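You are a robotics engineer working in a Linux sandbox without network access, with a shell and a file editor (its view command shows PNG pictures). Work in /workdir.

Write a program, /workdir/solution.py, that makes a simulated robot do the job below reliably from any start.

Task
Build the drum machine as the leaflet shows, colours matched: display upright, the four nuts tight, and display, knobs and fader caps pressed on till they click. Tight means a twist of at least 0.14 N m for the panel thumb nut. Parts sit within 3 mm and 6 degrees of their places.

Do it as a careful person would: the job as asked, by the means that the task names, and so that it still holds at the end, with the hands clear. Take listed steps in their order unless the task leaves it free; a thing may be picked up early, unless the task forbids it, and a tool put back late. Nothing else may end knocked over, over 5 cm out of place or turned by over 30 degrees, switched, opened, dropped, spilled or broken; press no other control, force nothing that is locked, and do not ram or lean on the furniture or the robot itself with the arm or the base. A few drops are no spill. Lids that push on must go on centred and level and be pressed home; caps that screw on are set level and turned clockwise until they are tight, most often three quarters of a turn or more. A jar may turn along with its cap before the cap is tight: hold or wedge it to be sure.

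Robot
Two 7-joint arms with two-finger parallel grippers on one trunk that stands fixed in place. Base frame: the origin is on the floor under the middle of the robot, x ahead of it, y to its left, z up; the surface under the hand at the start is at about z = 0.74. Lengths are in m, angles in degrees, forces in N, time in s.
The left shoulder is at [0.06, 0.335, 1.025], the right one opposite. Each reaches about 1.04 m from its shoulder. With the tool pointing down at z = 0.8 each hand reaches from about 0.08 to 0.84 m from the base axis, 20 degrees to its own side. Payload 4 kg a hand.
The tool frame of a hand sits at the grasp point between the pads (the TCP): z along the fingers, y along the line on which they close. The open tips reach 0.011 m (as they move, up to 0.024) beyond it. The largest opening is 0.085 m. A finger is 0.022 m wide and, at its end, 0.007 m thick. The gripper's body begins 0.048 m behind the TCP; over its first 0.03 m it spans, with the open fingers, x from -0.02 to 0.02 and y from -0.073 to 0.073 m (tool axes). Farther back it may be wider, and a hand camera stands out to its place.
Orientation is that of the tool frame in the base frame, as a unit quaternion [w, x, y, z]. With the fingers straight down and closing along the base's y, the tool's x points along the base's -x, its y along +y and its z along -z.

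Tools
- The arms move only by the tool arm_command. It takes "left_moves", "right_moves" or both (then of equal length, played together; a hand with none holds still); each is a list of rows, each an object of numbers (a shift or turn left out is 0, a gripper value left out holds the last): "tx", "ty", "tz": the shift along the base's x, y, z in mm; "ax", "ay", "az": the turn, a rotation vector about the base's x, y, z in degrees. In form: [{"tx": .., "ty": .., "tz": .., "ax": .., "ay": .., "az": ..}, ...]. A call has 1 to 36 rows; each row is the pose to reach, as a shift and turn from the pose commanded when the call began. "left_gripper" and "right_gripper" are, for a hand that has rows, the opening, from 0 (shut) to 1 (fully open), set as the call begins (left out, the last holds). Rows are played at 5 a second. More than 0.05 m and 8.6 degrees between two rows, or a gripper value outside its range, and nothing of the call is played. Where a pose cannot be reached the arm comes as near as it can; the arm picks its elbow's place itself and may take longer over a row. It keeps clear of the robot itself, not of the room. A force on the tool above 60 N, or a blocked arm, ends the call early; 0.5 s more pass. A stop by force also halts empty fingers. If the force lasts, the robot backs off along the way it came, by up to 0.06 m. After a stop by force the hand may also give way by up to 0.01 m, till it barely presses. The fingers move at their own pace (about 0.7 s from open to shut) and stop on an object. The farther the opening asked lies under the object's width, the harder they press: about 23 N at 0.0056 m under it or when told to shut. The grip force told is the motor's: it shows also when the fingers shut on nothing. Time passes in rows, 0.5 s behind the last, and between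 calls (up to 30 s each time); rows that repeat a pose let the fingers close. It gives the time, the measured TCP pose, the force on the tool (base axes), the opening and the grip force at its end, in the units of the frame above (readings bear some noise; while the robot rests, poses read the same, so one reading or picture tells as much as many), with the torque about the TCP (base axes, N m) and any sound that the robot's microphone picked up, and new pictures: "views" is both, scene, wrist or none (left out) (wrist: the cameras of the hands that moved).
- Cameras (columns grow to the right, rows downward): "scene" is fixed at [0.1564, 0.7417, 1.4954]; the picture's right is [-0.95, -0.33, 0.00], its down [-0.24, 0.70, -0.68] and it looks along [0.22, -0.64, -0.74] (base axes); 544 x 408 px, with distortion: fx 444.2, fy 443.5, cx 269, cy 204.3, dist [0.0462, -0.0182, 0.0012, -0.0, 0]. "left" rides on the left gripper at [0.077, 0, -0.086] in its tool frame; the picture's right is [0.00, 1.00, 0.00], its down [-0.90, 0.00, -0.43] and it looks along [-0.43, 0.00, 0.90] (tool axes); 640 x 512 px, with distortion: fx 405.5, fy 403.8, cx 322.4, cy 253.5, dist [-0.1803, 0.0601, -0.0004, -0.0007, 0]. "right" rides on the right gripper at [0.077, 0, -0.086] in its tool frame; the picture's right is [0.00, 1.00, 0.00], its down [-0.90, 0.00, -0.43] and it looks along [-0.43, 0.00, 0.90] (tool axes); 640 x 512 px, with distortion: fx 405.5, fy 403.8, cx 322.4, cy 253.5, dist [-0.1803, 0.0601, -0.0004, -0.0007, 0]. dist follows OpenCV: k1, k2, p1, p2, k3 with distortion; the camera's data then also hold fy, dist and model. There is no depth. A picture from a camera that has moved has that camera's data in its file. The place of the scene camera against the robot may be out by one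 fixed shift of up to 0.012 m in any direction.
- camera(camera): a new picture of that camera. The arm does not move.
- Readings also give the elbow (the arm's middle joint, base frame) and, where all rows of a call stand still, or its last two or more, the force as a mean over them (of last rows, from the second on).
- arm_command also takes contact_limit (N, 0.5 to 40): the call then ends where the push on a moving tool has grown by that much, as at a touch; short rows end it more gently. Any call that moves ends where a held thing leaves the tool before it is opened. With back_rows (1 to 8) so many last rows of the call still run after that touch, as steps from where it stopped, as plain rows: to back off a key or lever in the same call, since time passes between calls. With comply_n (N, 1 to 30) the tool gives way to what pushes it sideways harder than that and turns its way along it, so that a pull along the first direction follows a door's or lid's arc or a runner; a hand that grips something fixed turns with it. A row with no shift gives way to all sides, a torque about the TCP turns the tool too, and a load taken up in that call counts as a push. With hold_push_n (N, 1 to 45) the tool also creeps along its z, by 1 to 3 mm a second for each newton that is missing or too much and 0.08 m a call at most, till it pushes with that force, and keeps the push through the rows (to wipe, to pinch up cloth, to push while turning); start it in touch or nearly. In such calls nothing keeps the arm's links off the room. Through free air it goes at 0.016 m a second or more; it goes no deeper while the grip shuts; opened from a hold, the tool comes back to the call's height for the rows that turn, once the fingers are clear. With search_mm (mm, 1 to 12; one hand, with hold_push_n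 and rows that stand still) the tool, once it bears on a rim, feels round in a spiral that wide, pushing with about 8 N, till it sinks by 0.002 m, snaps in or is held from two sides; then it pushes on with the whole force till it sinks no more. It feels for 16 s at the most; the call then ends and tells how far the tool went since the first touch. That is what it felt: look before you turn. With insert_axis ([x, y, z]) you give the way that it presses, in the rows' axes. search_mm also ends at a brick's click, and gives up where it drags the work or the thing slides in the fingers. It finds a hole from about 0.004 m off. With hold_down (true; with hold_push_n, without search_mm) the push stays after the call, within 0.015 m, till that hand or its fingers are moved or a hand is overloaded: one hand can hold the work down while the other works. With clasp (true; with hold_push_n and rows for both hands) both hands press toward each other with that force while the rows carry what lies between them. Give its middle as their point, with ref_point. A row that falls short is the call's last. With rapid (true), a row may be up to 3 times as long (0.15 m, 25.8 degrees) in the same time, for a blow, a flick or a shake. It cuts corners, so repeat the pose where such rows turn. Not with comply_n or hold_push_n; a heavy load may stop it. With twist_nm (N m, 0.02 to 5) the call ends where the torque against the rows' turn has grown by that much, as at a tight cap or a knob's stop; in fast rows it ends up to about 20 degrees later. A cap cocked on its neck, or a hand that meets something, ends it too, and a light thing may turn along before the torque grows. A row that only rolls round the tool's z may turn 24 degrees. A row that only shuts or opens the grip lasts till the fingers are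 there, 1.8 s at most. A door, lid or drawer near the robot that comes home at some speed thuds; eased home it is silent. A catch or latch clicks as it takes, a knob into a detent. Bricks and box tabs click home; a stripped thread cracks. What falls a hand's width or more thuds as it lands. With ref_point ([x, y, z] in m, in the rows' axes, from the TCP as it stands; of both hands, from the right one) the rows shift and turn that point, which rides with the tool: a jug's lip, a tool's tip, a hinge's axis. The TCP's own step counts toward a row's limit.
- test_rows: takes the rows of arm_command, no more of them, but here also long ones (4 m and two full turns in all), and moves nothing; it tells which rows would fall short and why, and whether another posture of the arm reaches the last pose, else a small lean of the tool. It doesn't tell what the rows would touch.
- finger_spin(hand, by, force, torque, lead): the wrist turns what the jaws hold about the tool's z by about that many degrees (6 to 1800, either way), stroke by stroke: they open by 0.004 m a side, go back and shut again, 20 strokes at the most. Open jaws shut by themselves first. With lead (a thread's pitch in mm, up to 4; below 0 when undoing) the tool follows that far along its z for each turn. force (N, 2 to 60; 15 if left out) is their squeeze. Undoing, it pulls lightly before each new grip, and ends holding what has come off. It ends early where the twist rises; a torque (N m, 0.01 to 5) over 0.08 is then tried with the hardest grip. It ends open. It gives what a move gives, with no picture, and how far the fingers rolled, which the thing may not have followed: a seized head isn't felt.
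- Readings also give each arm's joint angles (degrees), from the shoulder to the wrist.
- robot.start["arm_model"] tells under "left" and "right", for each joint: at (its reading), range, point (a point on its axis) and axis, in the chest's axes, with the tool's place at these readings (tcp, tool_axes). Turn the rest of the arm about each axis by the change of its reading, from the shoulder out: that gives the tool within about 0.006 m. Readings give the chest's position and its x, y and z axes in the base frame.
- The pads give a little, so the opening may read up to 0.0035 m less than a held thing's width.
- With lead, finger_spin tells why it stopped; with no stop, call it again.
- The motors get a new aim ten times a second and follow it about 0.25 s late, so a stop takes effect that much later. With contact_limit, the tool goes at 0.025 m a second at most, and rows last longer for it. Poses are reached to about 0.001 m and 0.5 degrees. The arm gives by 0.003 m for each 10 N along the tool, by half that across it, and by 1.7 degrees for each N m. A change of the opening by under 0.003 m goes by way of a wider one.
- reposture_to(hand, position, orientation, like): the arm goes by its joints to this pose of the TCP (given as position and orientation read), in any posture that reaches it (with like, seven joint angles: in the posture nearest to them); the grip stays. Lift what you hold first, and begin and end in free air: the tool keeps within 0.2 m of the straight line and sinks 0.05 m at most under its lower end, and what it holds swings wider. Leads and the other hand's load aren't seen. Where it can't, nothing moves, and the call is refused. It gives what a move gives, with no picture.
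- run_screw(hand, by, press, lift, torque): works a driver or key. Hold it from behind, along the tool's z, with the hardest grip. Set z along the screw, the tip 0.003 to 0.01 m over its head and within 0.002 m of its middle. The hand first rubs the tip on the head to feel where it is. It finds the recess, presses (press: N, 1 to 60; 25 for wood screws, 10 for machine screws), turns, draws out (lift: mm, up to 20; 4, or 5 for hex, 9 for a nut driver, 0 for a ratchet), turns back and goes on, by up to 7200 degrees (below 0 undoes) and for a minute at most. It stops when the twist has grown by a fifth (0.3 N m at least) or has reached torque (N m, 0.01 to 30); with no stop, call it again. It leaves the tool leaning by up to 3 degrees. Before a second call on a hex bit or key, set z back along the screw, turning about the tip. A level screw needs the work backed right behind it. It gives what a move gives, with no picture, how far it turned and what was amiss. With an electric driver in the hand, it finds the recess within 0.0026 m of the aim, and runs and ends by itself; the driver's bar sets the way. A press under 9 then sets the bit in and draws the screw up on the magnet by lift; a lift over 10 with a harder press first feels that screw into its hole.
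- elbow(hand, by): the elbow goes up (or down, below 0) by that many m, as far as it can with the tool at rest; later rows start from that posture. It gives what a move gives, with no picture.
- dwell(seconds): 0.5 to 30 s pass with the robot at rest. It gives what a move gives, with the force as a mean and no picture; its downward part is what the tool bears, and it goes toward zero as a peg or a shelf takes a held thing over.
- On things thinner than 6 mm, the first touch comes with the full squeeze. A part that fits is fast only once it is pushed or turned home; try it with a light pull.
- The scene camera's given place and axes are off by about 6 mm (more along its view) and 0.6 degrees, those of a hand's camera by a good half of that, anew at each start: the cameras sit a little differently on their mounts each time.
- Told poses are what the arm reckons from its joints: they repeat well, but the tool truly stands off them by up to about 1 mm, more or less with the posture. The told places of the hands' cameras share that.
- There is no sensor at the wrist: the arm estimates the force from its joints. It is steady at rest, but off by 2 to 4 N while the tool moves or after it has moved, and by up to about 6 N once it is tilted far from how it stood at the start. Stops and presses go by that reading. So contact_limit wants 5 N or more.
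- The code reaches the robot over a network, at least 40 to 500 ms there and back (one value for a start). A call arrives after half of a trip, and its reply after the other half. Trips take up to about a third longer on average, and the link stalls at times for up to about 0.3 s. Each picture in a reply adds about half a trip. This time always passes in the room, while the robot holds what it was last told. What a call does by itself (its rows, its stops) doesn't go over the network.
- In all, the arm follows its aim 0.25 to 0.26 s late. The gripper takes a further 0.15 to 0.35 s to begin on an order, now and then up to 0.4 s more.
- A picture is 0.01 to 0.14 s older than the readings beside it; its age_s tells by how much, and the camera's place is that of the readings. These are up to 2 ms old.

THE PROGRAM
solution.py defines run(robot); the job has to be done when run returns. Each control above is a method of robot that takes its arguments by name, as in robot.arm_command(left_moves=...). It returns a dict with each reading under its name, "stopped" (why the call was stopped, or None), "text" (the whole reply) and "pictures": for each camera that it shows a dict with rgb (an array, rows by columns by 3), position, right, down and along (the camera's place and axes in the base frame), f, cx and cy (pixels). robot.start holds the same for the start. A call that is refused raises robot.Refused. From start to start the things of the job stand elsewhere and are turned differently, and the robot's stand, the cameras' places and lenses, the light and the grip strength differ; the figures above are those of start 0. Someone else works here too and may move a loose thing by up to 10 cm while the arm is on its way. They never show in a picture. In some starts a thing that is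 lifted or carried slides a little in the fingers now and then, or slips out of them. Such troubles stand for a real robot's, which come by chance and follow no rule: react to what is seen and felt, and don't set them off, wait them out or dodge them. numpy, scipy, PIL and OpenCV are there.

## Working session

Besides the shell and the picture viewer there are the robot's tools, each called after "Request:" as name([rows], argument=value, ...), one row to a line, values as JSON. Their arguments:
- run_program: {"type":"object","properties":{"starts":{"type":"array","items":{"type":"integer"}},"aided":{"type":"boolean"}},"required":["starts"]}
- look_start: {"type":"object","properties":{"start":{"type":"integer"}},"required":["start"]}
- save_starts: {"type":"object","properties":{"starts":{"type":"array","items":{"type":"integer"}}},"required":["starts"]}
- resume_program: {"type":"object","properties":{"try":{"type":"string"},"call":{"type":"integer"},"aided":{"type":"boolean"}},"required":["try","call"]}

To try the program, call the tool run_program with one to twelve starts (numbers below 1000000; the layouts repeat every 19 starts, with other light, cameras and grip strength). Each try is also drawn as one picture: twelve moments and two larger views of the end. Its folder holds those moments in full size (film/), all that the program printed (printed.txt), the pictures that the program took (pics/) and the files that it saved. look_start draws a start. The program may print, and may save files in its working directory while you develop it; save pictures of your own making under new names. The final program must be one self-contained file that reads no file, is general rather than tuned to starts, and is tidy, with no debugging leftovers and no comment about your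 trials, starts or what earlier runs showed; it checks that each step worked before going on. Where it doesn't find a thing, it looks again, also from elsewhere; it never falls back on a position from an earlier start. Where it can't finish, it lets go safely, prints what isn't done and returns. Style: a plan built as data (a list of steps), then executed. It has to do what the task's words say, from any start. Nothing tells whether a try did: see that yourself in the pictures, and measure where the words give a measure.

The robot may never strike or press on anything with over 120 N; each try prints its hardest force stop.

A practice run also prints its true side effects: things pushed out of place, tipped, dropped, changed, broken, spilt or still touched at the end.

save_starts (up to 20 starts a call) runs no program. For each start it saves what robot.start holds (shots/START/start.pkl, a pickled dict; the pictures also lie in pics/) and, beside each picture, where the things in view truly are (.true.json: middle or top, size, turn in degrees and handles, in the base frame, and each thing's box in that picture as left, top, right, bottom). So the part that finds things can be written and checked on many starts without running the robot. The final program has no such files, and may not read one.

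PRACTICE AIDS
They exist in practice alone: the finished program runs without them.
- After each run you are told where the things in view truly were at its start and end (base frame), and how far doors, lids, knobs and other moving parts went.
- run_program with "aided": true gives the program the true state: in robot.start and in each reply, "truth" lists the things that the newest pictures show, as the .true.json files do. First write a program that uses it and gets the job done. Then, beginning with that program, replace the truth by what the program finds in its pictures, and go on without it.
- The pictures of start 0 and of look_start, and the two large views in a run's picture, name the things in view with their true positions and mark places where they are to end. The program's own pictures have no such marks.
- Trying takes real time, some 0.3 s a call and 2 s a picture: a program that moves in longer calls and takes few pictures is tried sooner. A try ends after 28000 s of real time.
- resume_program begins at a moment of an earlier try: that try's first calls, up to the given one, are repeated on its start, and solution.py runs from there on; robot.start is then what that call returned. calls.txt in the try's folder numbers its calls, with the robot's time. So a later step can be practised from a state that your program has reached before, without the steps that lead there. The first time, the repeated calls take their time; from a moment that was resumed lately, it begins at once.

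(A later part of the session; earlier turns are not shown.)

```bash
cd /workdir && cat src/42_recognise.py src/45_relief.py; cat dev/build.sh dev/trace.py dev/mk.sh dev/replay.py; ls dev; ls; ls tries 2>/dev/null | tail
```

```text
# ---------------------------------------------------------------- telling what a small part is, and how it lies

@cache
def attitudes(kind):
    """Rotations spread over all the ways in which a part can lie."""
    spins = [0] if kind.turns is None else range(0, min(180, 360 // len(kind.turns)), 15)
    found = []
    for slope in np.linspace(0, 180, 9)[:9 if kind in (PAD, NUT) else 5]:
        for bearing in np.linspace(0, 360, max(1, round(16 * np.sin(np.radians(slope)))), endpoint=False):
            found += [turn(Z, bearing) @ turn(Y, slope) @ turn(Z, spin) for spin in spins]
    return np.array(found)


def lookalikes(kind, pose):
    """The poses in which the part fills about the same room."""
    turns = {PAD: [], NUT: [(X, 180)], KNOB: [(X, 180)], CAP: [(X, 180)],
             DISPLAY: [(X, 180), (Y, 180), (Z, 180), (X, 90), (X, -90), (Y + Z, 180), (Y - Z, 180)]}[kind]
    return [pose] + [pose @ shift(*kind.middle) @ frame(turn(*about)) @ shift(*-kind.middle) for about in turns]


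def signs_seen(views, kind, pose):
    """From -1 to 1: how well the marks on the part's top and underside agree with this pose."""
    agreement, weights = 0.0, 0.3
    for view, sign in itertools.product(views, kind.signs):
        inner, outer = (carry(pose, at_height(patch, sign.z)) for patch in (sign.inner, sign.outer))
        facing = unit(view.eye - inner.mean(0)) @ pose[:3, 2] * (1 if sign.z else -1)
        if facing > 0.2 and view.shows(np.r_[inner, outer]).all():
            tint, light = view.balanced
            image = np.ascontiguousarray(tint[..., 0]) if sign.redness else light
            first, second = (view.sample(image, view.project(points)[None]).mean() for points in (inner, outer))
            share = (first - second) / sign.contrast if sign.contrast else 1 - abs(first - second) / (0.15 if sign.redness else 0.4)
            agreement += facing * (2 * np.clip(share, 0, 1) - 1)
            weights += facing
    return agreement / weights


class Sighting:
    """What a few close pictures show round one place, each laid out on the level plane through it."""
    STEP, HALF = 0.001, 0.042

    def __init__(self, bench, views, part):
        self.bench, self.views, self.place = bench, views, part.place
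        self.low = self.place[:2] - self.HALF
        points = lattice(self.low, self.place[:2] + self.HALF, self.STEP) + Z * self.place[2]
        self.labels = [bench.evidence(view, points, part) for view in views]
        self.lights = [view.sample(view.balanced[1], view.project(points)) for view in views]
        self.neighbours = bench.near(part)
        self.core = np.linalg.norm(points - self.place, axis=-1) < 0.012

    def colours(self):
        """The colours that fill a fair share of the place."""
        counts = np.bincount(np.concatenate([labels[self.core] for labels in self.labels]), minlength=len(LABELS))
        return [colour for colour in range(BLACK, BLUE + 1) if counts[colour] > 0.12 * counts[OTHER:].sum()]

    def votes(self, kind, colour):
        """For each picture, how much each cell speaks for or against being that part."""
        worth = np.full(len(LABELS), -0.6, np.float32)
        worth[[UNSEEN, OTHER, CREAM, BLUE_MAT]] = 0, 0.1, -0.1, -1
        worth[{NUT: [ORANGE], DISPLAY: [RED, ORANGE]}.get(kind, [BLACK])] = 0.1 if kind in (NUT, DISPLAY) else -0.2
        worth[colour] = 1
        votes = [worth[labels] for labels in self.labels]
        if colour == BLACK:
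            for cells, labels, light in zip(votes, self.labels, self.lights):
                cells[labels == BLUE_MAT] = np.clip((-0.8 - light[labels == BLUE_MAT]) / 0.35, -1, 0.6)
        return votes

    def support(self, votes, corners):
        """The votes within the outline of each of these sets of corners."""
        totals = np.zeros(len(corners))
        for view, cells in zip(self.views, votes):
            rays = corners - view.eye
            flat = view.eye[:2] + rays[..., :2] * (self.place[2] - view.eye[2]) / rays[..., 2:]
            for k, points in enumerate((16 * (flat - self.low)[..., ::-1] / self.STEP).astype(np.int32)):
                mask = cv2.fillConvexPoly(np.zeros_like(cells), cv2.convexHull(points), 1.0, shift=4)
                totals[k] += cells.ravel() @ mask.ravel()
        return totals

    def climb(self, votes, kind, centre, rot, steps):
        """Shifts and turns the part while that gains votes."""
        corners = kind.shape.corners - kind.middle
        for distance, angle in steps:
            moves = [(np.zeros(3), np.eye(3))] + [(axis * distance, np.eye(3)) for axis in (X, Y, Z, -X, -Y, -Z)]
            moves += [(np.zeros(3), turn(axis, angle)) for axis in (X, Y, Z, -X, -Y, -Z) if angle]
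            for _ in range(8):
                totals = self.support(votes, np.array([corners @ (spin @ rot).T + centre + way for way, spin in moves]))
                way, spin = moves[totals.argmax()]
                centre, rot = centre + way, spin @ rot
                if not totals.argmax():
                    break
        return totals.max(), centre, rot

    def outlines(self, kind, colour):
        """A few poses in which the part's outline fits the patch of this colour, with their votes."""
        votes, corners = self.votes(kind, colour), kind.shape.corners - kind.middle
        rots, centre = attitudes(kind), self.place
        some = rots[::1 if kind.turns is None else 5]
        for distance in (0.003, 0.0015):
            rot = some[self.support(votes, corners @ some.transpose(0, 2, 1) + centre).argmax()]
            centre = self.climb(votes, kind, centre, rot, ((distance, 0),))[1]
        totals = self.support(votes, corners @ rots.transpose(0, 2, 1) + centre)
        upright = np.argmax(np.where(rots[:, 2, 2] > 0.99, totals, -np.inf))
        chosen = []
        for k in [upright, *np.argsort(-totals)]:
            if len(chosen) < 4 and all(abs(rots[k][:, 2] @ rots[other][:, 2]) < 0.8 for other in chosen):
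                chosen.append(k)
        found = [self.climb(votes, kind, centre, rots[k], ((0.0015, 10), (0.0007, 5))) for k in chosen]
        found.append(self.climb(votes, kind, centre, rots[upright], ((0.0007, 0),)))
        return [(total, kind, colour, frame(rot, at - rot @ kind.middle)) for total, at, rot in found]

    def judge(self, kind, colour, pose, most):
        """Fits the edges from this pose on; gives a merit and the part."""
        pose, edges = track(self.views, kind.shape, pose, (5, 3, 2, 1.5), FREE, self.neighbours)
        corners = carry(pose, kind.shape.corners)
        filled = self.support(self.votes(kind, colour), corners[None])[0] / most
        sunk = (self.bench.floor(corners, -0.003) - corners[:, 2]).max()
        afloat = (corners[:, 2] - self.bench.floor(corners, 0.003)).min()
        merit = filled + edges + 0.25 * signs_seen(self.views, kind, pose) - np.clip((max(sunk, afloat) - 0.0012) / 0.008, 0, 0.35)
        return merit, edges, Thing(kind, pose, colour)

    def verdicts(self):
        guesses = [guess for colour in self.colours() for kind in SMALL_KINDS if colour in kind.colours for guess in self.outlines(kind, colour)]
        most = max((guess[0] for guess in guesses), default=0)
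        verdicts, tried = [], []
        for total, kind, colour, guess in sorted(guesses, key=lambda guess: -guess[0]):
            for pose in lookalikes(kind, guess) if total > max(0.8 * most, 60 * len(self.views)) else ():
                if not any(kind is other and alike(kind, pose, earlier, 0.002, 9) for other, earlier in tried):
                    tried.append((kind, pose))
                    verdicts.append(self.judge(kind, colour, pose, most))
        return sorted(verdicts, key=lambda verdict: -verdict[0])

    def recognise(self):
        """The small part that explains the pictures best, or None; and whether that is beyond doubt."""
        verdicts = self.verdicts()
        if not verdicts:
            return None, True
        merit, edges, part = verdicts[0]
        if merit < 1.1 or edges < 0.24:
            return None, False
        rivals = [other for other, _, rival in verdicts if rival.kind is not part.kind or not alike(part.kind, part.pose, rival.pose, 0.003, 12)]
        part.pose, part.breadth = squared_up(part.kind, part.pose), np.sqrt(part.kind.size[:2].prod())
        return part, edges > 0.35 and merit - max(rivals, default=0) > 0.15


def squared_up(kind, pose):
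    """The pose set level if it nearly is; a round part is also turned so that its x is level."""
    if tilt(pose) < 7:
        rot = level(pose)[:3, :3]
    elif kind.turns is None:
        across = unit(np.cross(Z, pose[:3, 2]))
        rot = np.c_[across, np.cross(pose[:3, 2], across), pose[:3, 2]]
    else:
        rot = pose[:3, :3]
    return frame(rot, carry(pose, kind.middle) - rot @ kind.middle)


def alike(kind, a, b, distance, angle):
    """Whether two poses of a part differ by no more than this, its symmetry aside."""
    if kind.turns is None:
        off = tilt(inverse(a) @ b)
    else:
        off = min(gap(a @ frame(turn(Z, spin)), b)[1] for spin in kind.turns)
    return off < angle and np.linalg.norm(carry(a, kind.middle) - carry(b, kind.middle)) < distance


# ---------------------------------------------------------------- room for the hand

class Relief:
    """The height of all that is known, seen from above, with a cell for each mm."""

    def __init__(self, bench, without=None, reserved=(), bold=False):
        size = tuple(((AREA[1] - AREA[0]) / MM).round().astype(int)[::-1])
        slope = 2 * bench.STEP * cv2.distanceTransform(bench.clutter.astype(np.uint8), cv2.DIST_L2, 3)
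        self.heights = bench.table + cv2.resize(np.where(bench.clutter, np.minimum(0.02 + slope, 0.3), 0), size).astype(np.float32)
        things = [bench.mat, *bench.rests.values(), *bench.known(without), *reserved]
        bodies = [carry(thing.pose, solid.corners) for thing in things for solid in thing.kind.shape.solids]
        for part in bench.parts:
            if part.kind is None and part is not without:
                bodies.append(at_height(circle(1.3 * part.breadth / MM + 4), 14) + part.place)
        for corners in sorted(bodies, key=lambda corners: corners[:, 2].max()):
            outline = cv2.convexHull((16 * (corners[:, 1::-1] - AREA[0, ::-1]) / MM).astype(np.int32))
            cv2.fillConvexPoly(self.heights, outline, float(corners[:, 2].max()), shift=4)
        self.close = (cv2.erode if bold else cv2.dilate)(self.heights, disc(3))
        self.wide = cv2.dilate(self.heights, disc(7 if bold else 15))

    def under(self, points, heights):
        cells = np.clip(((points[..., :2] - AREA[0]) / MM).round().astype(int), 0, np.array(heights.shape) - 1)
        return heights[cells[..., 0], cells[..., 1]]

    def clearance(self, tool, width):
        """How far the hand stays over everything at this pose and opening."""
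        fingers, body = (carry(tool, points) for points in finger_skins(round(width / MM)))
        return min((fingers[:, 2] - self.under(fingers, self.close)).min(), (body[:, 2] - self.under(body, self.wide)).min() - 0.004)
#!/bin/bash
# usage: build.sh [extra dev files appended]   (no argument = the final program)
cd /workdir
cat src/*.py "$@" > solution.py
python3 -m py_compile solution.py


# ---- dev tracing
import pickle as _pickle, sys as _sys, time as _time, traceback as _tb
_now=[0.0,0]; _log=[None]
def note(*a): print(f'[{_now[0]:.0f} #{_now[1]}]',*a,file=_log[0],flush=True)
def ps(T): return f"{np.round(T[:3,3]*1000,1).tolist()} hd{heading(T):.1f} t{tilt(T):.1f}"
class Recorder:
    def __init__(s,robot,path='replies.pkl'):
        s._r,s.start,s.Refused=robot,robot.start,robot.Refused; s.f=open(path,'wb') if path else None
        if s.f: _pickle.dump(robot.start,s.f)
    def __getattr__(s,name):
        def call(**k):
            _now[1]+=1
            try: r=getattr(s._r,name)(**k)
            except s.Refused as e:
                note('REFUSED',name,str(e)[:200]); s.f and _pickle.dump(str(e),s.f); raise
            _now[0]=r['time']
            if s.f: _pickle.dump(dict(r,pictures={c:dict(p,rgb=None) for c,p in r['pictures'].items()}),s.f); s.f.flush()
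            h=k.get('hand') or ('left' if 'left_moves' in k else 'right')
            extra=[l[:150] for l in r['text'].split('\n') if l and not l.startswith(('left','right','chest','time','picture'))]
            opts={a:b for a,b in k.items() if a in('contact_limit','hold_push_n','search_mm')}
            if extra or name!='arm_command' or 'hold_push_n' in k: note('   ',name[:9],h,opts or '',np.round(np.array(r[h+'_position'])*1e3,1).tolist(),'F',r[h+'_contact_force'],'w',r[h+'_grip_width'],extra)
            return r
        return call
_track=track
def track(views,shape,pose,*a,**k):
    out=_track(views,shape,pose,*a,**k); who=_sys._getframe(1).f_code.co_name
    if who=='<listcomp>': who=_sys._getframe(2).f_code.co_name
    if who not in('judge','find_large','find_table','tune_camera'): note('   ',who,f's{out[1]:.2f}',ps(inverse(pose)@out[0]))
    return out
def _wrap(cls,name,say):
    f=getattr(cls,name)
    def g(*a,**k):
        r=f(*a,**k); t=say(r,*a); t and note(t); return r
    setattr(cls,name,g)
def _th(t): return 'none' if t is None else f"{COLOUR_NAMES.get(t.colour,'')} {t.kind.name if t.kind else 'patch'} {np.round(t.place*1e3).astype(int).tolist()} t{tilt(t.pose):.0f}"
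_wrap(Sighting,'verdicts',lambda r,s:f"    seen {len(s.views)}v at {np.round(s.place*1e3).astype(int).tolist()}: "+' | '.join(f'{m:.2f} e{e:.2f} {_th(t)}' for m,e,t in r[:2]))
_wrap(Planner,'next_move',lambda m,s,*a:f"  plan {_th(s.thing)}: "+('none' if m is None else f"{m.arm.name} {'seat' if m.seating else 'stage '+ps(m.goal)} cost{m.cost:.1f} w{m.grip.width:.3f}/{m.take.opening:.3f} lean{lean_of(s.thing.pose@m.grip.pose):.0f}"))
_wrap(Builder,'grasp',lambda r,s,m:f"    grasped w{m.arm.width}")
_wrap(Builder,'lower',lambda r,s,seat,m:f"    lowered {r} {ps(inverse(m.goal)@m.arm.pose@inverse(m.grip.pose))} F{m.arm.force.tolist()}")
_wrap(Rig,'lettering',lambda r,*a:f'  lettering {r}')
_wrap(Rig,'take_stock',lambda r,s:f"  case {ps(s.bench.large[CASE].pose)} stock {len(s.bench.parts)}: "+' '.join(f"{COLOUR_NAMES.get(p.colour,'k')[0]}{p.breadth*1e3:.0f}@{p.place[0]*1e3:.0f},{p.place[1]*1e3:.0f}" for p in s.bench.parts if not p.fitted))
_wrap(Rig,'tune_camera',lambda r,s,h:f"  cam {np.round(twist_of(s.arms[HANDS.index(h)].mount_error)*[1e3,1e3,1e3,57.3,57.3,57.3],1).tolist()}")
_perform,_run,_init=perform,run,Setback.__init__
def _setback(s,*a): _init(s,*a); note('!! SETBACK',*a)
Setback.__init__=_setback
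def perform(b,step):
    if not step.title.startswith('secure') or 'nut' in step.title: note('STEP',step.title)
    return _perform(b,step)
def run(robot,path='replies.pkl',log='log.txt'):
    _log[0]=open(log,'w') if log else _sys.stdout
    try: _run(Recorder(robot,path))
    finally: note('END cpu',round(_time.process_time())); print('time',_now[0])
#!/bin/bash
# mk.sh "seed opts" "seed opts" : run mocks two at a time, show the notable lines
cd /workdir; printf '%s\n' "$@" | xargs -P2 -I{} sh -c 'timeout 1500 python3 -u dev/mock.py {} > "view/m_{}.txt" 2>&1'
for a in "$@"; do echo "== $a"; grep -v '^\[' "view/m_$a.txt" | grep -v reposture | cut -c1-150 | tail -${N:-25}; echo "repostures $(grep -c reposture "view/m_$a.txt")"; done
"""replay helpers: R=replies('020_start0'); R[n] = reply of call n (0 = start), with pictures"""
import sys,glob,pickle,types,os
os.environ['OMP_NUM_THREADS']=os.environ['OPENBLAS_NUM_THREADS']='1'
sys.path.insert(0,'/workdir/dev')
from dk import *
class replies:
    def __init__(s,run):
        s.run=run; s.all=[]; f=open(f'/workdir/runs/{run}/replies.pkl','rb')
        while True:
            try: s.all.append(pickle.load(f))
            except EOFError: break
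        s.files={}
        for c in ('left','right'):
            fs=sorted(glob.glob(f'/workdir/runs/{run}/pics/*_{c}.png'),key=lambda f:int(os.path.basename(f).split('_')[0]))
            ns=[n for n,r in enumerate(s.all) if not isinstance(r,str) and c in r['pictures']]
            assert len(fs)==len(ns),(len(fs),len(ns))
            s.files.update({(n,c):f for n,f in zip(ns,fs)})
    def __getitem__(s,n):
        r=s.all[n]
        if n and not isinstance(r,str):
            r=dict(r,pictures={c:dict(p,rgb=cv2.imread(s.files[n,c])[:,:,::-1].copy()) for c,p in r['pictures'].items()})
        return r
class Stop(BaseException): pass
class Player:
    """feeds the recorded replies to the program; raises Stop before call `until`"""
    class Refused(Exception): pass
    def __init__(s,run,until): s.R=replies(run); s.start=s.R[0]; s.n=0; s.until=until; s.sent={}
    def __getattr__(s,name):
        def call(**k):
            if s.n+1>=s.until: raise Stop
            s.n+=1; s.sent[s.n]=(name,k); r=s.R[s.n]
            if isinstance(r,str): raise s.Refused(r)
            return r
        return call
def state(run,until):
    """the program of that run, replayed: gives its namespace, builder and player"""
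    src=open(f'/workdir/runs/{run}/solution.py').read().split('# ---- dev tracing')[0]
    m=types.ModuleType('sol'); sys.modules['sol']=m; exec(compile(src,'sol','exec'),m.__dict__)
    p=Player(run,until); b=m.Builder(p)
    try:
        for st in m.make_plan():
            if not m.perform(b,st): break
    except Stop: pass
    return m,b,p
def viewat(R,n,arm):
    r=R[n]; a=types.SimpleNamespace(mount=arm.mount,mount_error=arm.mount_error,cast=arm.cast,name=arm.name,width=r[arm.name+'_grip_width']); return View(r['pictures'][arm.name],a)
def toolat(R,n,h):
    r=R.all[n]; w,x,y,z=r[h+'_orientation']; return frame(Rotation.from_quat([x,y,z,w]).as_matrix(),r[h+'_position'])
build.sh
cal0.py
cl_fix0.pkl
cr_fix0.pkl
devkit.py
dims.py
dims1.py
dims2.py
dims3.py
dims4.py
dims5.py
dk.py
exp1.py
exp2.py
exp3.py
exp4.py
exp5.py
exp6.py
exp7.py
exp8.py
exp9.py
expbase.py
fit0.py
geo.py
hands_020_start0.pkl
hands_020_start10.pkl
hands_020_start3.pkl
hands_020_start8.pkl
lib0.py
mk.sh
mock.py
mont.py
montage.py
replay.py
sheet.py
src_v020
t_ik.py
t_rec.py
tab.py
trace.py
__pycache__
dev
pics
runs
shots
solution.py
src
start0
view
```

```bash
cd /workdir && cat dev/mock.py; cat dev/dk.py
```

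```text
import sys,time,pickle,glob,types,os
os.environ['OMP_NUM_THREADS']=os.environ['OPENBLAS_NUM_THREADS']='1'
for _f in sorted(glob.glob('/workdir/src/*.py')): exec(compile(open(_f).read(),_f,'exec'))
cv2.setNumThreads(1)
RGB={RED:(200,35,30),ORANGE:(235,115,25),YELLOW:(240,205,30),GREEN:(25,140,62),BLUE:(30,80,210),BLACK:(27,27,29),CREAM:(197,189,165),WOOD:(183,163,122),BLUE_MAT:(115,133,148)}
DARK,WHITE=(12,12,12),(225,225,220)
def mark(o,z,c): return (Solid(o,z-.06,z+.06),c)
def skinned(kind,col):
    S=[(s,RGB[col]) for s in kind.shape.solids]
    if kind is NUT: S+=[mark(circle(5.4),z,(70,55,10)) for z in (0,12.8)]
    if kind is KNOB: S+=[mark(circle(6.5),0,tuple(c//3 for c in RGB[col]))]
    if kind is CAP: S+=[mark(oblong(11,2),15,WHITE)]
    if kind is DISPLAY: S+=[mark(oblong(30.2,2.5,0,-8),17.2,WHITE),mark(oblong(28,13,0,1.5),17.2,(45,22,22)),mark(oblong(22.6,7.6),0,DARK)]
    if kind is CASE:
        S=[(s,(120,65,25) if i<2 else (170,150,80) if i>6 else (45,45,48)) for i,(s,c) in enumerate(S)]
        S+=[(Solid(oblong(2,.2,x,-85),12,20),WHITE) for x in range(-108,-27,5)]
    if kind is BOARD: S=[S[0]]+[(s,(40,40,40) if i<4 else (150,150,150)) for i,(s,c) in enumerate(S[1:])]+[mark(circle(6,*at),0,DARK) for at in POSTS.values()]
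    if kind is PANEL:
        S=[S[0]]+[(s,(150,150,155)) for s,c in S[1:]]
        for at in SHAFTS.values(): S+=[(Solid(circle(25.8,*at),0,.03),DARK),(Solid(circle(21.2,*at),0,.05),RGB[CREAM]),mark(circle(9,*at),.02,DARK)]
        S+=[mark(o,0,(60,70,70)) for o in [circle(5.2,*at) for at in POSTS.values()]+[oblong(28.1,28.1,*at) for at in STEMS]+[oblong(38.4,24.4,*HEADER)]+[oblong(5.4,47.5,x,-28) for x,_ in LEVERS.values()]]
    return S
class Body:
    def __init__(s,kind,col,pose,skin_=None):
        s.kind,s.col,s.pose=kind,col,pose; s.skin=skin_ or skinned(kind,col); s.solids=kind.shape.solids if kind else [x for x,_ in s.skin]
        s.seat=None; s.home=False; s.turns=0; s.hitable=True
        s.points=skin(s.solids,.002 if kind in SMALL_KINDS else .004) if kind in SMALL_KINDS+(BOARD,PANEL,CASE) else np.zeros((0,3))
    def depth(s,P):
        Q=carry(inverse(s.pose),P); lo,hi=Q.min(0),Q.max(0); d=-1
        for x in s.solids:
            if (x.corners.max(0)>lo).all() and (x.corners.min(0)<hi).all(): d=max(d,x.depth(Q).max())
        return d
class Refused(Exception): pass
class Mock:
    Refused=Refused
    def __init__(s,seed,trouble=''):
        s.rng=r=np.random.default_rng(seed); s.trouble=trouble; s.t=0; s.pics=0; s.calls=0; s.sound=None
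        st=pickle.load(open('/workdir/shots/0/start.pkl','rb')); s.st=st
        s.h={}
        for h in HANDS:
            a=Arm(types.SimpleNamespace(start=st),h); p=st['pictures'][h]
            K=np.array([[p['f'],0,p['cx']],[0,p['fy'],p['cy']],[0,0,1]]); uv=np.stack(np.meshgrid(np.arange(640.),np.arange(512.)),-1).reshape(-1,1,2)
            f=cv2.undistortPointsIter(uv,K,p['dist'],None,None,(cv2.TERM_CRITERIA_COUNT,20,0))[:,0]
            s.h[h]=types.SimpleNamespace(a=a,cmd=a.pose,pose=a.pose,joints=a.joints,width=STROKE,held=None,rel=None,pic=p,view=View(p,a),rays=np.c_[f,np.ones(len(f))].reshape(512,640,3).astype(np.float32),
                err=nudge(np.eye(4),r.normal(size=6)*[.002,.002,.002,.004,.004,.004]),carry=0)
        cx=[.53,.48,.60,.68][seed%4]; cy=r.uniform(-.03,.05); mx=cx-.064; R=turn(Z,-90); top=.7487
        s.mat=Body(MAT,BLUE_MAT,frame(R,(mx,cy,top)))
        table=Body(None,None,np.eye(4),[(Solid(oblong(800,1700,mx*1000-260+400,0),700,740),RGB[WOOD])])
        leaf=Body(None,None,np.eye(4),[(Solid(oblong(6,300,cx*1000+200,200),740,960,oblong(6,300,cx*1000+280,200)),(215,215,212))])
        s.case=Body(CASE,BLACK,frame(turn(Z,-90+r.uniform(-4,4)+180*(seed%5==3)),(cx,cy,top)))
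        s.board=Body(BOARD,GREEN,frame(R,(cx+.02,cy+.29,.763))); s.panel=Body(PANEL,CREAM,frame(R,(cx+.017,cy-.29,.764)))
        s.fixed=[table,s.mat,leaf]+[Body(RAILS[b.kind],WOOD,b.pose.copy()) for b in (s.board,s.panel)]
        s.parts=[]; s.bodies=s.fixed+[s.case,s.board,s.panel]
        want=[(PAD,c) for c in (RED,ORANGE,YELLOW)*2]+[(DISPLAY,BLACK)]+[(NUT,YELLOW)]*4+[(KNOB,c) for c in SHAFTS]+[(CAP,BLACK)]*3
        odd={6:turn(X,90) if seed%2 else None,7:turn(X,90),8:turn(X,180) if seed%3==0 else None,12:turn(X,90) if seed%3==1 else None}
        for i,(k,c) in enumerate(want):
            b=Body(k,c,None)
            for _ in range(999):
                y=cy+.42-i*.047+r.uniform(-.1,.1); x=r.uniform(max(.24,mx-.21),cx-.115)
                if i==7 and seed%2==0: x,y=cx+.127,cy+.04
                b.pose=frame(turn(Z,r.uniform(0,360))@(odd.get(i) if odd.get(i) is not None else np.eye(3)),(x,y,.76))
                if k is PAD and abs(x-(mx-.164))<.012: b.pose=frame(turn(Y,-20)@b.pose[:3,:3],(mx-.164-.004,y,.76))
                elif abs(x-(mx-.164))<.024: continue
                if all(np.linalg.norm(o.pose[:2,3]-b.pose[:2,3])>(.05 if PAD in(k,o.kind) or DISPLAY in (k,o.kind) else .034) for o in s.parts) and abs(y-cy)<.44: break
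            s.fall(b); s.parts.append(b); s.bodies.append(b)
        s.start=s.reply(None,[]); s.start['arm_model']=st['arm_model']; s.start['pictures']=st['pictures']
    def seats(s,b):
        base={BOARD:(s.case,[(0,0,14)]),PANEL:(s.case,[(0,0,29)]),PAD:(s.board,[(*a,0) for a in STEMS]),DISPLAY:(s.board,[(*HEADER,0)]),NUT:(s.case,[(*a,29) for a in POSTS.values()]),KNOB:(s.board,[(*a,15) for a in SHAFTS.values()]),CAP:(s.board,[(*a,15) for a in LEVERS.values()])}.get(b.kind)
        for at in base[1] if base else ():
            P=base[0].pose@shift(*np.array(at)*MM); off=inverse(P)@b.pose
            if np.linalg.norm(off[:2,3])<(.0012 if not s.search else .003) and tilt(off)<5 and (b.kind.turns is None or min(abs((heading(off)-t+90)%180-90) for t in b.kind.turns)<(4 if b.kind in SMALL_KINDS else .6)): return P,off[2,3]
        return None,None
    search=False
    def fall(s,b):
        b.pose=shift(z=.03)@b.pose
        for step in (.002,.0001):
            while max(o.depth(carry(b.pose,b.points)-Z*step) for o in s.bodies if o is not b)<0 and b.pose[2,3]>.7: b.pose=shift(z=-step)@b.pose
    def settle(s,b):
        P,z=s.seats(b)
        if P is not None and z<.016:
            b.seat=P; b.pose=frame(level(b.pose)[:3,:3],P[:3,3]+Z*(0 if b.home or b.kind is PANEL else b.kind.rest)); return
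        R=b.pose[:3,:3]; up=R[2]; c=carry(b.pose,b.kind.middle)
        if b.kind.turns is None and abs(up[2])<.7: n=unit(up*[1,1,0])
        else: k=2 if b.kind.turns is None else np.abs(up).argmax(); n=np.eye(3)[k]*np.sign(up[k])
        ax=np.cross(R@n,Z); R=turn(ax,np.degrees(np.arcsin(np.linalg.norm(ax))))@R
        b.pose=frame(R,c-R@b.kind.middle-Z*.02); s.fall(b)
    def render(s,H):
        cam=H.pose@H.a.mount@H.err; img=np.full((512,640,3),22,np.float32); zb=np.full((512,640),9,np.float32)
        fingers=Body(None,None,H.pose,[(x,(70,70,72) if i%4<2 else (20,20,22)) for i,x in enumerate(finger_shape(H.width).solids)])
        for b in s.bodies+[fingers]:
            T=inverse(b.pose)@cam; Ti=inverse(T)
            for x,col in b.skin:
                C=carry(Ti,x.corners)
                if C[:,2].max()<.01: continue
                if x.radius>.045 or C[:,2].min()<.01: box=(0,0,640,512)
                else:
                    q=C[:,:2]/C[:,2:]
                    if (q.min(0)>1.05).any() or (q.max(0)<-1.05).any(): continue
                    u=H.view.pixels(np.c_[np.clip(q,-1.05,1.05),np.ones(len(q))]); box=np.clip(np.r_[u.min(0)-6,u.max(0)+6],0,[640,512,640,512]).astype(int)
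                sl=np.s_[box[1]:box[3],box[0]:box[2]]
                if not zb[sl].size: continue
                rate=np.tensordot((x.normals@T[:3,:3]).astype(np.float32),H.rays[sl],(1,2)); room=(x.offsets-x.normals@T[:3,3]).astype(np.float32)
                t=room[:,None,None]/np.where(rate==0,1e-9,rate); tin=np.where(rate<0,t,-9); en=tin.max(0); hit=(en<np.where(rate>0,t,9).min(0))&(en>0)&(en<zb[sl])
                if hit.any():
                    shade=.68+.32*np.clip(x.normals@b.pose[:3,:3].T@unit([.3,.2,1]),-.3,1)
                    img[sl][hit]=shade[tin[:,hit].argmax(0)][:,None]*col; zb[sl][hit]=en[hit]
        img=np.clip(cv2.GaussianBlur(img,(0,0),.8)+s.rng.normal(0,1.5,img.shape),0,255).astype(np.uint8)
        told=H.pose@H.a.mount; s.pics+=1; s.last=img
        return dict(H.pic,rgb=img,position=told[:3,3],right=told[:3,0],down=told[:3,1],along=told[:3,2])
    def reply(s,stop,views):
        s.t+=.85; s.calls+=1
        r={'stopped':stop,'text':f'heard: {s.sound}' if s.sound else '','time':s.t,'chest position':s.st['chest position'],'chest axes':s.st['chest axes'],'pictures':{h:s.render(s.h[h]) for h in views}}; s.sound=None
        for h,H in s.h.items():
            x,y,z,w=Rotation.from_matrix(H.pose[:3,:3]).as_quat()
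            r.update({h+'_position':H.pose[:3,3].tolist(),h+'_orientation':[w,x,y,z],h+'_joint angles':list(H.joints),h+'_contact_force':[0,0,0],h+'_grip_width':H.width})
        return r
    def hits(s,H,pose):
        pts=carry(pose,np.concatenate(finger_skins(round(H.width/MM)))); b=H.held
        if pts[:,2].min()>.83 and pts[:,0].max()<s.case.pose[0,3]+.19: return None
        for o in s.bodies:
            if o is not b and not(o is s.panel and abs(H.width-.02)<.008 and np.linalg.norm(carry(inverse(o.pose),pose[:3,3])[:2]+.006)<.003) and o.depth(pts)>.0004: return f'fingers on {o.kind.name if o.kind else "table/leaflet"}'
        if b:
            b.pose=pose@H.rel; P,z=s.seats(b)
            if P is not None: return 'seat' if z<(0 if b.home else b.kind.rest)-(.001 if b.kind is PANEL else 0) else None
            for o in s.bodies:
                if o is not b and b is not s.case and max(o.depth(carry(b.pose,b.points)),b.depth(carry(o.pose,o.points)) if len(o.points) else -1)>.0004: return f'{b.kind.name} on {o.kind.name if o.kind else "table"}'
    def put(s,H,pose):
        H.pose=pose
        if H.held: H.held.pose=pose@H.rel
    def grip(s,H,w):
        s.t+=.5
        if w>H.width:
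            H.width=w
            if H.held: b,H.held=H.held,None; b is s.case or s.settle(b)
            hit=s.hits(H,H.pose)
            if hit: print(f'!! [{s.t:.0f}] opening: {hit}')
        elif not H.held:
            for b in s.bodies[:4:-1]:
                Q=carry(inverse(H.pose)@b.pose,b.points); Q=Q[(abs(Q[:,0])<.011)&(Q[:,2]<tip_reach(H.width-.008))&(Q[:,2]>-.01)&(abs(Q[:,1])<H.width/2)]
                if b is s.panel: Q=Q[abs(Q[:,1])<.0085]
                if len(Q) and np.ptp(Q[:,1])>w:
                    H.width=.0155 if b is s.panel else np.ptp(Q[:,1]); H.held=b; H.carry=0
                    H.rel=shift(y=0 if b is s.panel else -(Q[:,1].max()+Q[:,1].min())/2)@inverse(H.pose)@b.pose; s.put(H,H.pose); return
            H.width=w
    def arm_command(s,**k):
        h='left' if 'left_moves' in k else 'right'; H=s.h[h]; rows=k[h+'_moves']; assert 1<=len(rows)<=36
        if h+'_gripper' in k and abs(k[h+'_gripper']*STROKE-H.width)>1e-4: s.grip(H,k[h+'_gripper']*STROKE)
        start=last=H.cmd; stop=None
        if 'hold_push_n' in k:
            s.t+=1.6; b=H.held
            if b and 'search_mm' in k:
                s.search=True; P,z=s.seats(b); s.search=False; s.t+=6
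                if P is not None: s.put(H,shift(*(P-b.pose)[:2,3])@H.pose)
            for _ in range(160):
                if s.hits(H,H.pose@shift(z=.0002)): break
                s.put(H,H.pose@shift(z=.0002))
            s.put(H,H.pose)
            b=b or next((o for o in s.parts if o.seat is not None and np.linalg.norm((o.pose-H.pose)[:2,3])<.005),None)
            if b and b.kind.push and not b.home and s.seats(b)[0] is not None and k['hold_push_n']>(18 if 'weak' in s.trouble else 10):
                b.home=True; s.sound='snap'; s.put(H,H.pose@shift(z=b.kind.rest))
                if not H.held: b.pose=shift(z=-b.kind.rest)@b.pose
            H.cmd=H.pose; return s.reply(None,[])
        for n,r in enumerate(rows):
            v=[r['ax'],r['ay'],r['az']]; pose=frame(turn(v,np.linalg.norm(v))@start[:3,:3],start[:3,3]+np.array([r['tx'],r['ty'],r['tz']])*MM); d,a=gap(last,pose)
            assert d<.0501 and a<(24 if last[:3,2]@pose[:3,2]>1-1e-6 else 8.6),(d,a)
            s.t+=max(.2,d/.025 if 'contact_limit' in k else 0)
            if H.a.stretch(pose)>.734: print(f'!! [{s.t:.0f}] out of reach {H.a.stretch(pose):.3f}')
            m=int(d/(.0005 if 'contact_limit' in k else .012))+1
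            for j in range(m):
                p=blend(last,pose,(j+1)/m); hit=s.hits(H,p) if d>1e-6 or a>1e-3 else None
                if hit and p[2,3]<H.pose[2,3]+1e-5:
                    s.put(H,H.pose); stop=None if 'contact_limit' in k and gap(H.pose,pose)[0]<.0025 and n==len(rows)-1 else 'force'
                    if hit!='seat': print(f'{"  " if "contact_limit" in k else "!!"} [{s.t:.0f}] {hit} at',np.round(p[:3,3],3))
                    break
                s.put(H,p)
            else:
                last=pose; b=H.held
                if b and d>.02 and pose[2,3]>.82:
                    if 'slip' in s.trouble and s.rng.random()<.03: H.rel=shift(x=s.rng.normal()*.002,z=s.rng.uniform(0,.004))@H.rel@frame(turn(H.rel[1,:3],s.rng.normal()*(6 if b.kind in SMALL_KINDS else 2))); print(f'** [{s.t:.0f}] slip {b.kind.name}')
                    if 'drop' in s.trouble and s.rng.random()<.012 and b.kind in SMALL_KINDS:
                        H.held=None; H.width=0; b.pose=shift(*s.rng.normal(size=2)*.01,-.03)@b.pose@frame(turn(s.rng.normal(size=3),s.rng.uniform(0,70))); s.settle(b); print(f'** [{s.t:.0f}] drop {b.kind.name} at',np.round(b.pose[:3,3],3),round(tilt(b.pose))); stop='left the tool'; break
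                continue
            break
        H.cmd=H.pose if stop else pose
        q=H.a.solve(H.pose[:3,3],H.pose[:3,2])
        if q: H.joints=np.r_[q[0][:6],H.a.side*heading(inverse(q[1])@H.pose)]
        if 'move' in s.trouble and len(rows)>8 and not H.held and s.rng.random()<.06 and s.t>120:
            b=min((o for o in s.parts if o.seat is None),key=lambda o:np.linalg.norm((o.pose-H.pose)[:2,3]),default=None)
            for _ in range(50 if b else 0):
                P=shift(*s.rng.uniform(-.07,.07,2))@b.pose
                if .25<P[0,3]<s.case.pose[0,3]-.12 and all(np.linalg.norm((o.pose-P)[:2,3])>.05 for o in s.parts): b.pose=P; s.fall(b); print(f'** [{s.t:.0f}] moved {b.kind.name}'); break
        return s.reply(stop,[h] if k.get('views') else [])
    def reposture_to(s,hand,position,orientation,like):
        H=s.h[hand]; w,x,y,z=orientation; s.put(H,frame(Rotation.from_quat([x,y,z,w]).as_matrix(),position)); s.t+=np.abs(like-H.joints).max()/30; H.cmd=H.pose; H.joints=np.array(like); print(f'   [{s.t:.0f}] reposture'); return s.reply(None,[])
    def finger_spin(s,hand,by,force,torque,lead):
        H=s.h[hand]; s.grip(H,0); b=H.held; s.t+=58; stop=None; s.put(H,shift(z=-.001)@H.pose)
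        if b and s.seats(b)[0] is not None:
            b.turns+=1
            if b.turns>2: b.home=True; stop='the twist at the wrist rose'; s.t-=25
        s.grip(H,H.width+.009); H.cmd=H.pose; return s.reply(stop,[])
    def verdict(s):
        bad=[b.kind.name for b in [s.board,s.panel]+s.parts if b.seat is None or ((b.kind.push or b.kind is NUT) and not b.home) or (b.kind.turns==(0,) and gap(b.pose,b.seat)[1]>6)]
        print(f'END t={s.t:.0f} calls={s.calls} pics={s.pics} cpu={time.process_time():.0f} bad={bad}')
if __name__=='__main__':
    m=Mock(int(sys.argv[1]),' '.join(sys.argv[2:]))
    if 'v' in sys.argv:
        _p=perform
        def perform(b,st): r=_p(b,st); print(f'[{m.t:.0f}] {st.title}',flush=True); return r
    try: run(m)
    finally: m.verdict(); cv2.imwrite(f'/workdir/view/m{sys.argv[1]}.png',m.last[:,:,::-1])
import glob,pickle,types,sys
for _f in sorted(glob.glob('/workdir/src/[0-8]*.py')): exec(open(_f).read())
def load(path,fix=None):
    p=pickle.load(open('/workdir/runs/'+path+'.pkl','rb'))
    arm=types.SimpleNamespace(mount=p['mount'],mount_error=p['fix'] if fix is None else fix,width=p['width'],name=p['hand'],cast=p.get('cast',np.zeros(2)))
    return View(p,arm)
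def ps(T): return f"{np.round(T[:3,3]*1000,2)} hd {heading(T):.2f} tilt {tilt(T):.2f}"
def draw(v,items,sc=2,box=None,gamma=1):
    im=cv2.resize((255*(v.rgb[:,:,::-1]/255.)**gamma).astype(np.uint8),None,fx=sc,fy=sc,interpolation=cv2.INTER_CUBIC)
    for shape,pose in items:
        idx,_=shape.visible(carry(inverse(pose),v.eye)); P=carry(pose,shape.points[idx])
        if not len(P): continue
        for u in v.project(P[v.shows(P)]):
            cv2.circle(im,(int(round((u[0]+.5)*sc-.5)),int(round((u[1]+.5)*sc-.5))),0 if sc<4 else 1,(255,0,255),-1)
    if box is not None:
        im=cv2.copyMakeBorder(im,200*sc,200*sc,200*sc,200*sc,0); im=im[(box[1]+200)*sc:(box[3]+200)*sc,(box[0]+200)*sc:(box[2]+200)*sc]
    return im
def around(v,p,r): u=np.clip(v.project(np.array(p)),0,[640,512]).astype(int); return (u[0]-r,u[1]-r,u[0]+r,u[1]+r)
def grid(ims,cols,path='/workdir/view/a.png'):
    H=max(i.shape[0] for i in ims);W=max(i.shape[1] for i in ims)
    ims=[np.pad(i,((0,H-i.shape[0]),(0,W-i.shape[1]),(0,0))) for i in ims]
    while len(ims)%cols: ims.append(np.zeros_like(ims[0]))
    cv2.imwrite(path,np.vstack([np.hstack(ims[i:i+cols]) for i in range(0,len(ims),cols)]))
def fitdims(views,build,P,T,freepose=(),reaches=(3,2,1.5,1.5,1.2),cover=()):
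    P=dict(P); keys=list(P)
    for reach in reaches:
        sh=build(**P); obs=[v.edges(sh,T,reach,cover) for v in views]; w=np.concatenate([o.weight for o in obs])
        from scipy.spatial import cKDTree
        idx=[cKDTree(sh.points).query(o.points)[1] if len(o.points) else np.zeros(0,int) for o in obs]
        def res(x):
            s=build(**{k:P[k]+x[i] for i,k in enumerate(keys)})
            st=np.zeros(6); st[list(freepose)]=x[len(keys):]; Q=nudge(T,st)
            return np.concatenate([((v.project(carry(Q,s.points[i]))-o.found)*o.across).sum(1) for v,i,o in zip(views,idx,obs)])
        x=robust_step(res,w,reach/3,np.r_[[1.]*len(keys),FREE[list(freepose)]])
        for i,k in enumerate(keys): P[k]+=x[i]
        st=np.zeros(6); st[list(freepose)]=x[len(keys):]; T=nudge(T,st)
    print(', '.join(f'{k}={v:.2f}' for k,v in P.items()),'|',ps(T))
    return P,T
PAL=np.array([(90,0,90),(128,128,128),(120,90,60),(110,170,200),(235,245,245),(0,0,0),(0,0,255),(0,128,255),(0,255,255),(0,200,0),(255,0,0)],np.uint8)
def lab(v): im=PAL[v.labels]; im[~v.clear]=(90,0,90); return im
def startview(s,h):
    st=pickle.load(open(f'/workdir/shots/{s}/start.pkl','rb')); return View(st['pictures'][h],Arm(types.SimpleNamespace(start=st),h))

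def loadsurvey(run):
    V=[load(f[14:-4]) for f in sorted(glob.glob(f'/workdir/runs/{run}/sv*.pkl'))]
    for h in HANDS:
        W=[v for v in V if v.arm.name==h]; c=find_cast(W)
        for v in W: v.arm.cast=c
    return V

def loadworld(run):
    V=[load(f[14:-4]) for f in sorted(glob.glob(f'/workdir/runs/{run}/sv*.pkl'))]
    w=pickle.load(open(f'/workdir/runs/{run}/world.pkl','rb'))
    b=Bench(); b.find_table(V)
    for k in (BOARD,PANEL,CASE): b.large[k]=Thing(k,w['large'][k.name])
    b.parts=[Thing(None,shift(*p),c,br) for p,c,br in w['cands']]
    W=[[load(f'{run}/p{n}_{i}') for i in range(3)] for n in range(len(b.parts))]
    return b,V,W
```

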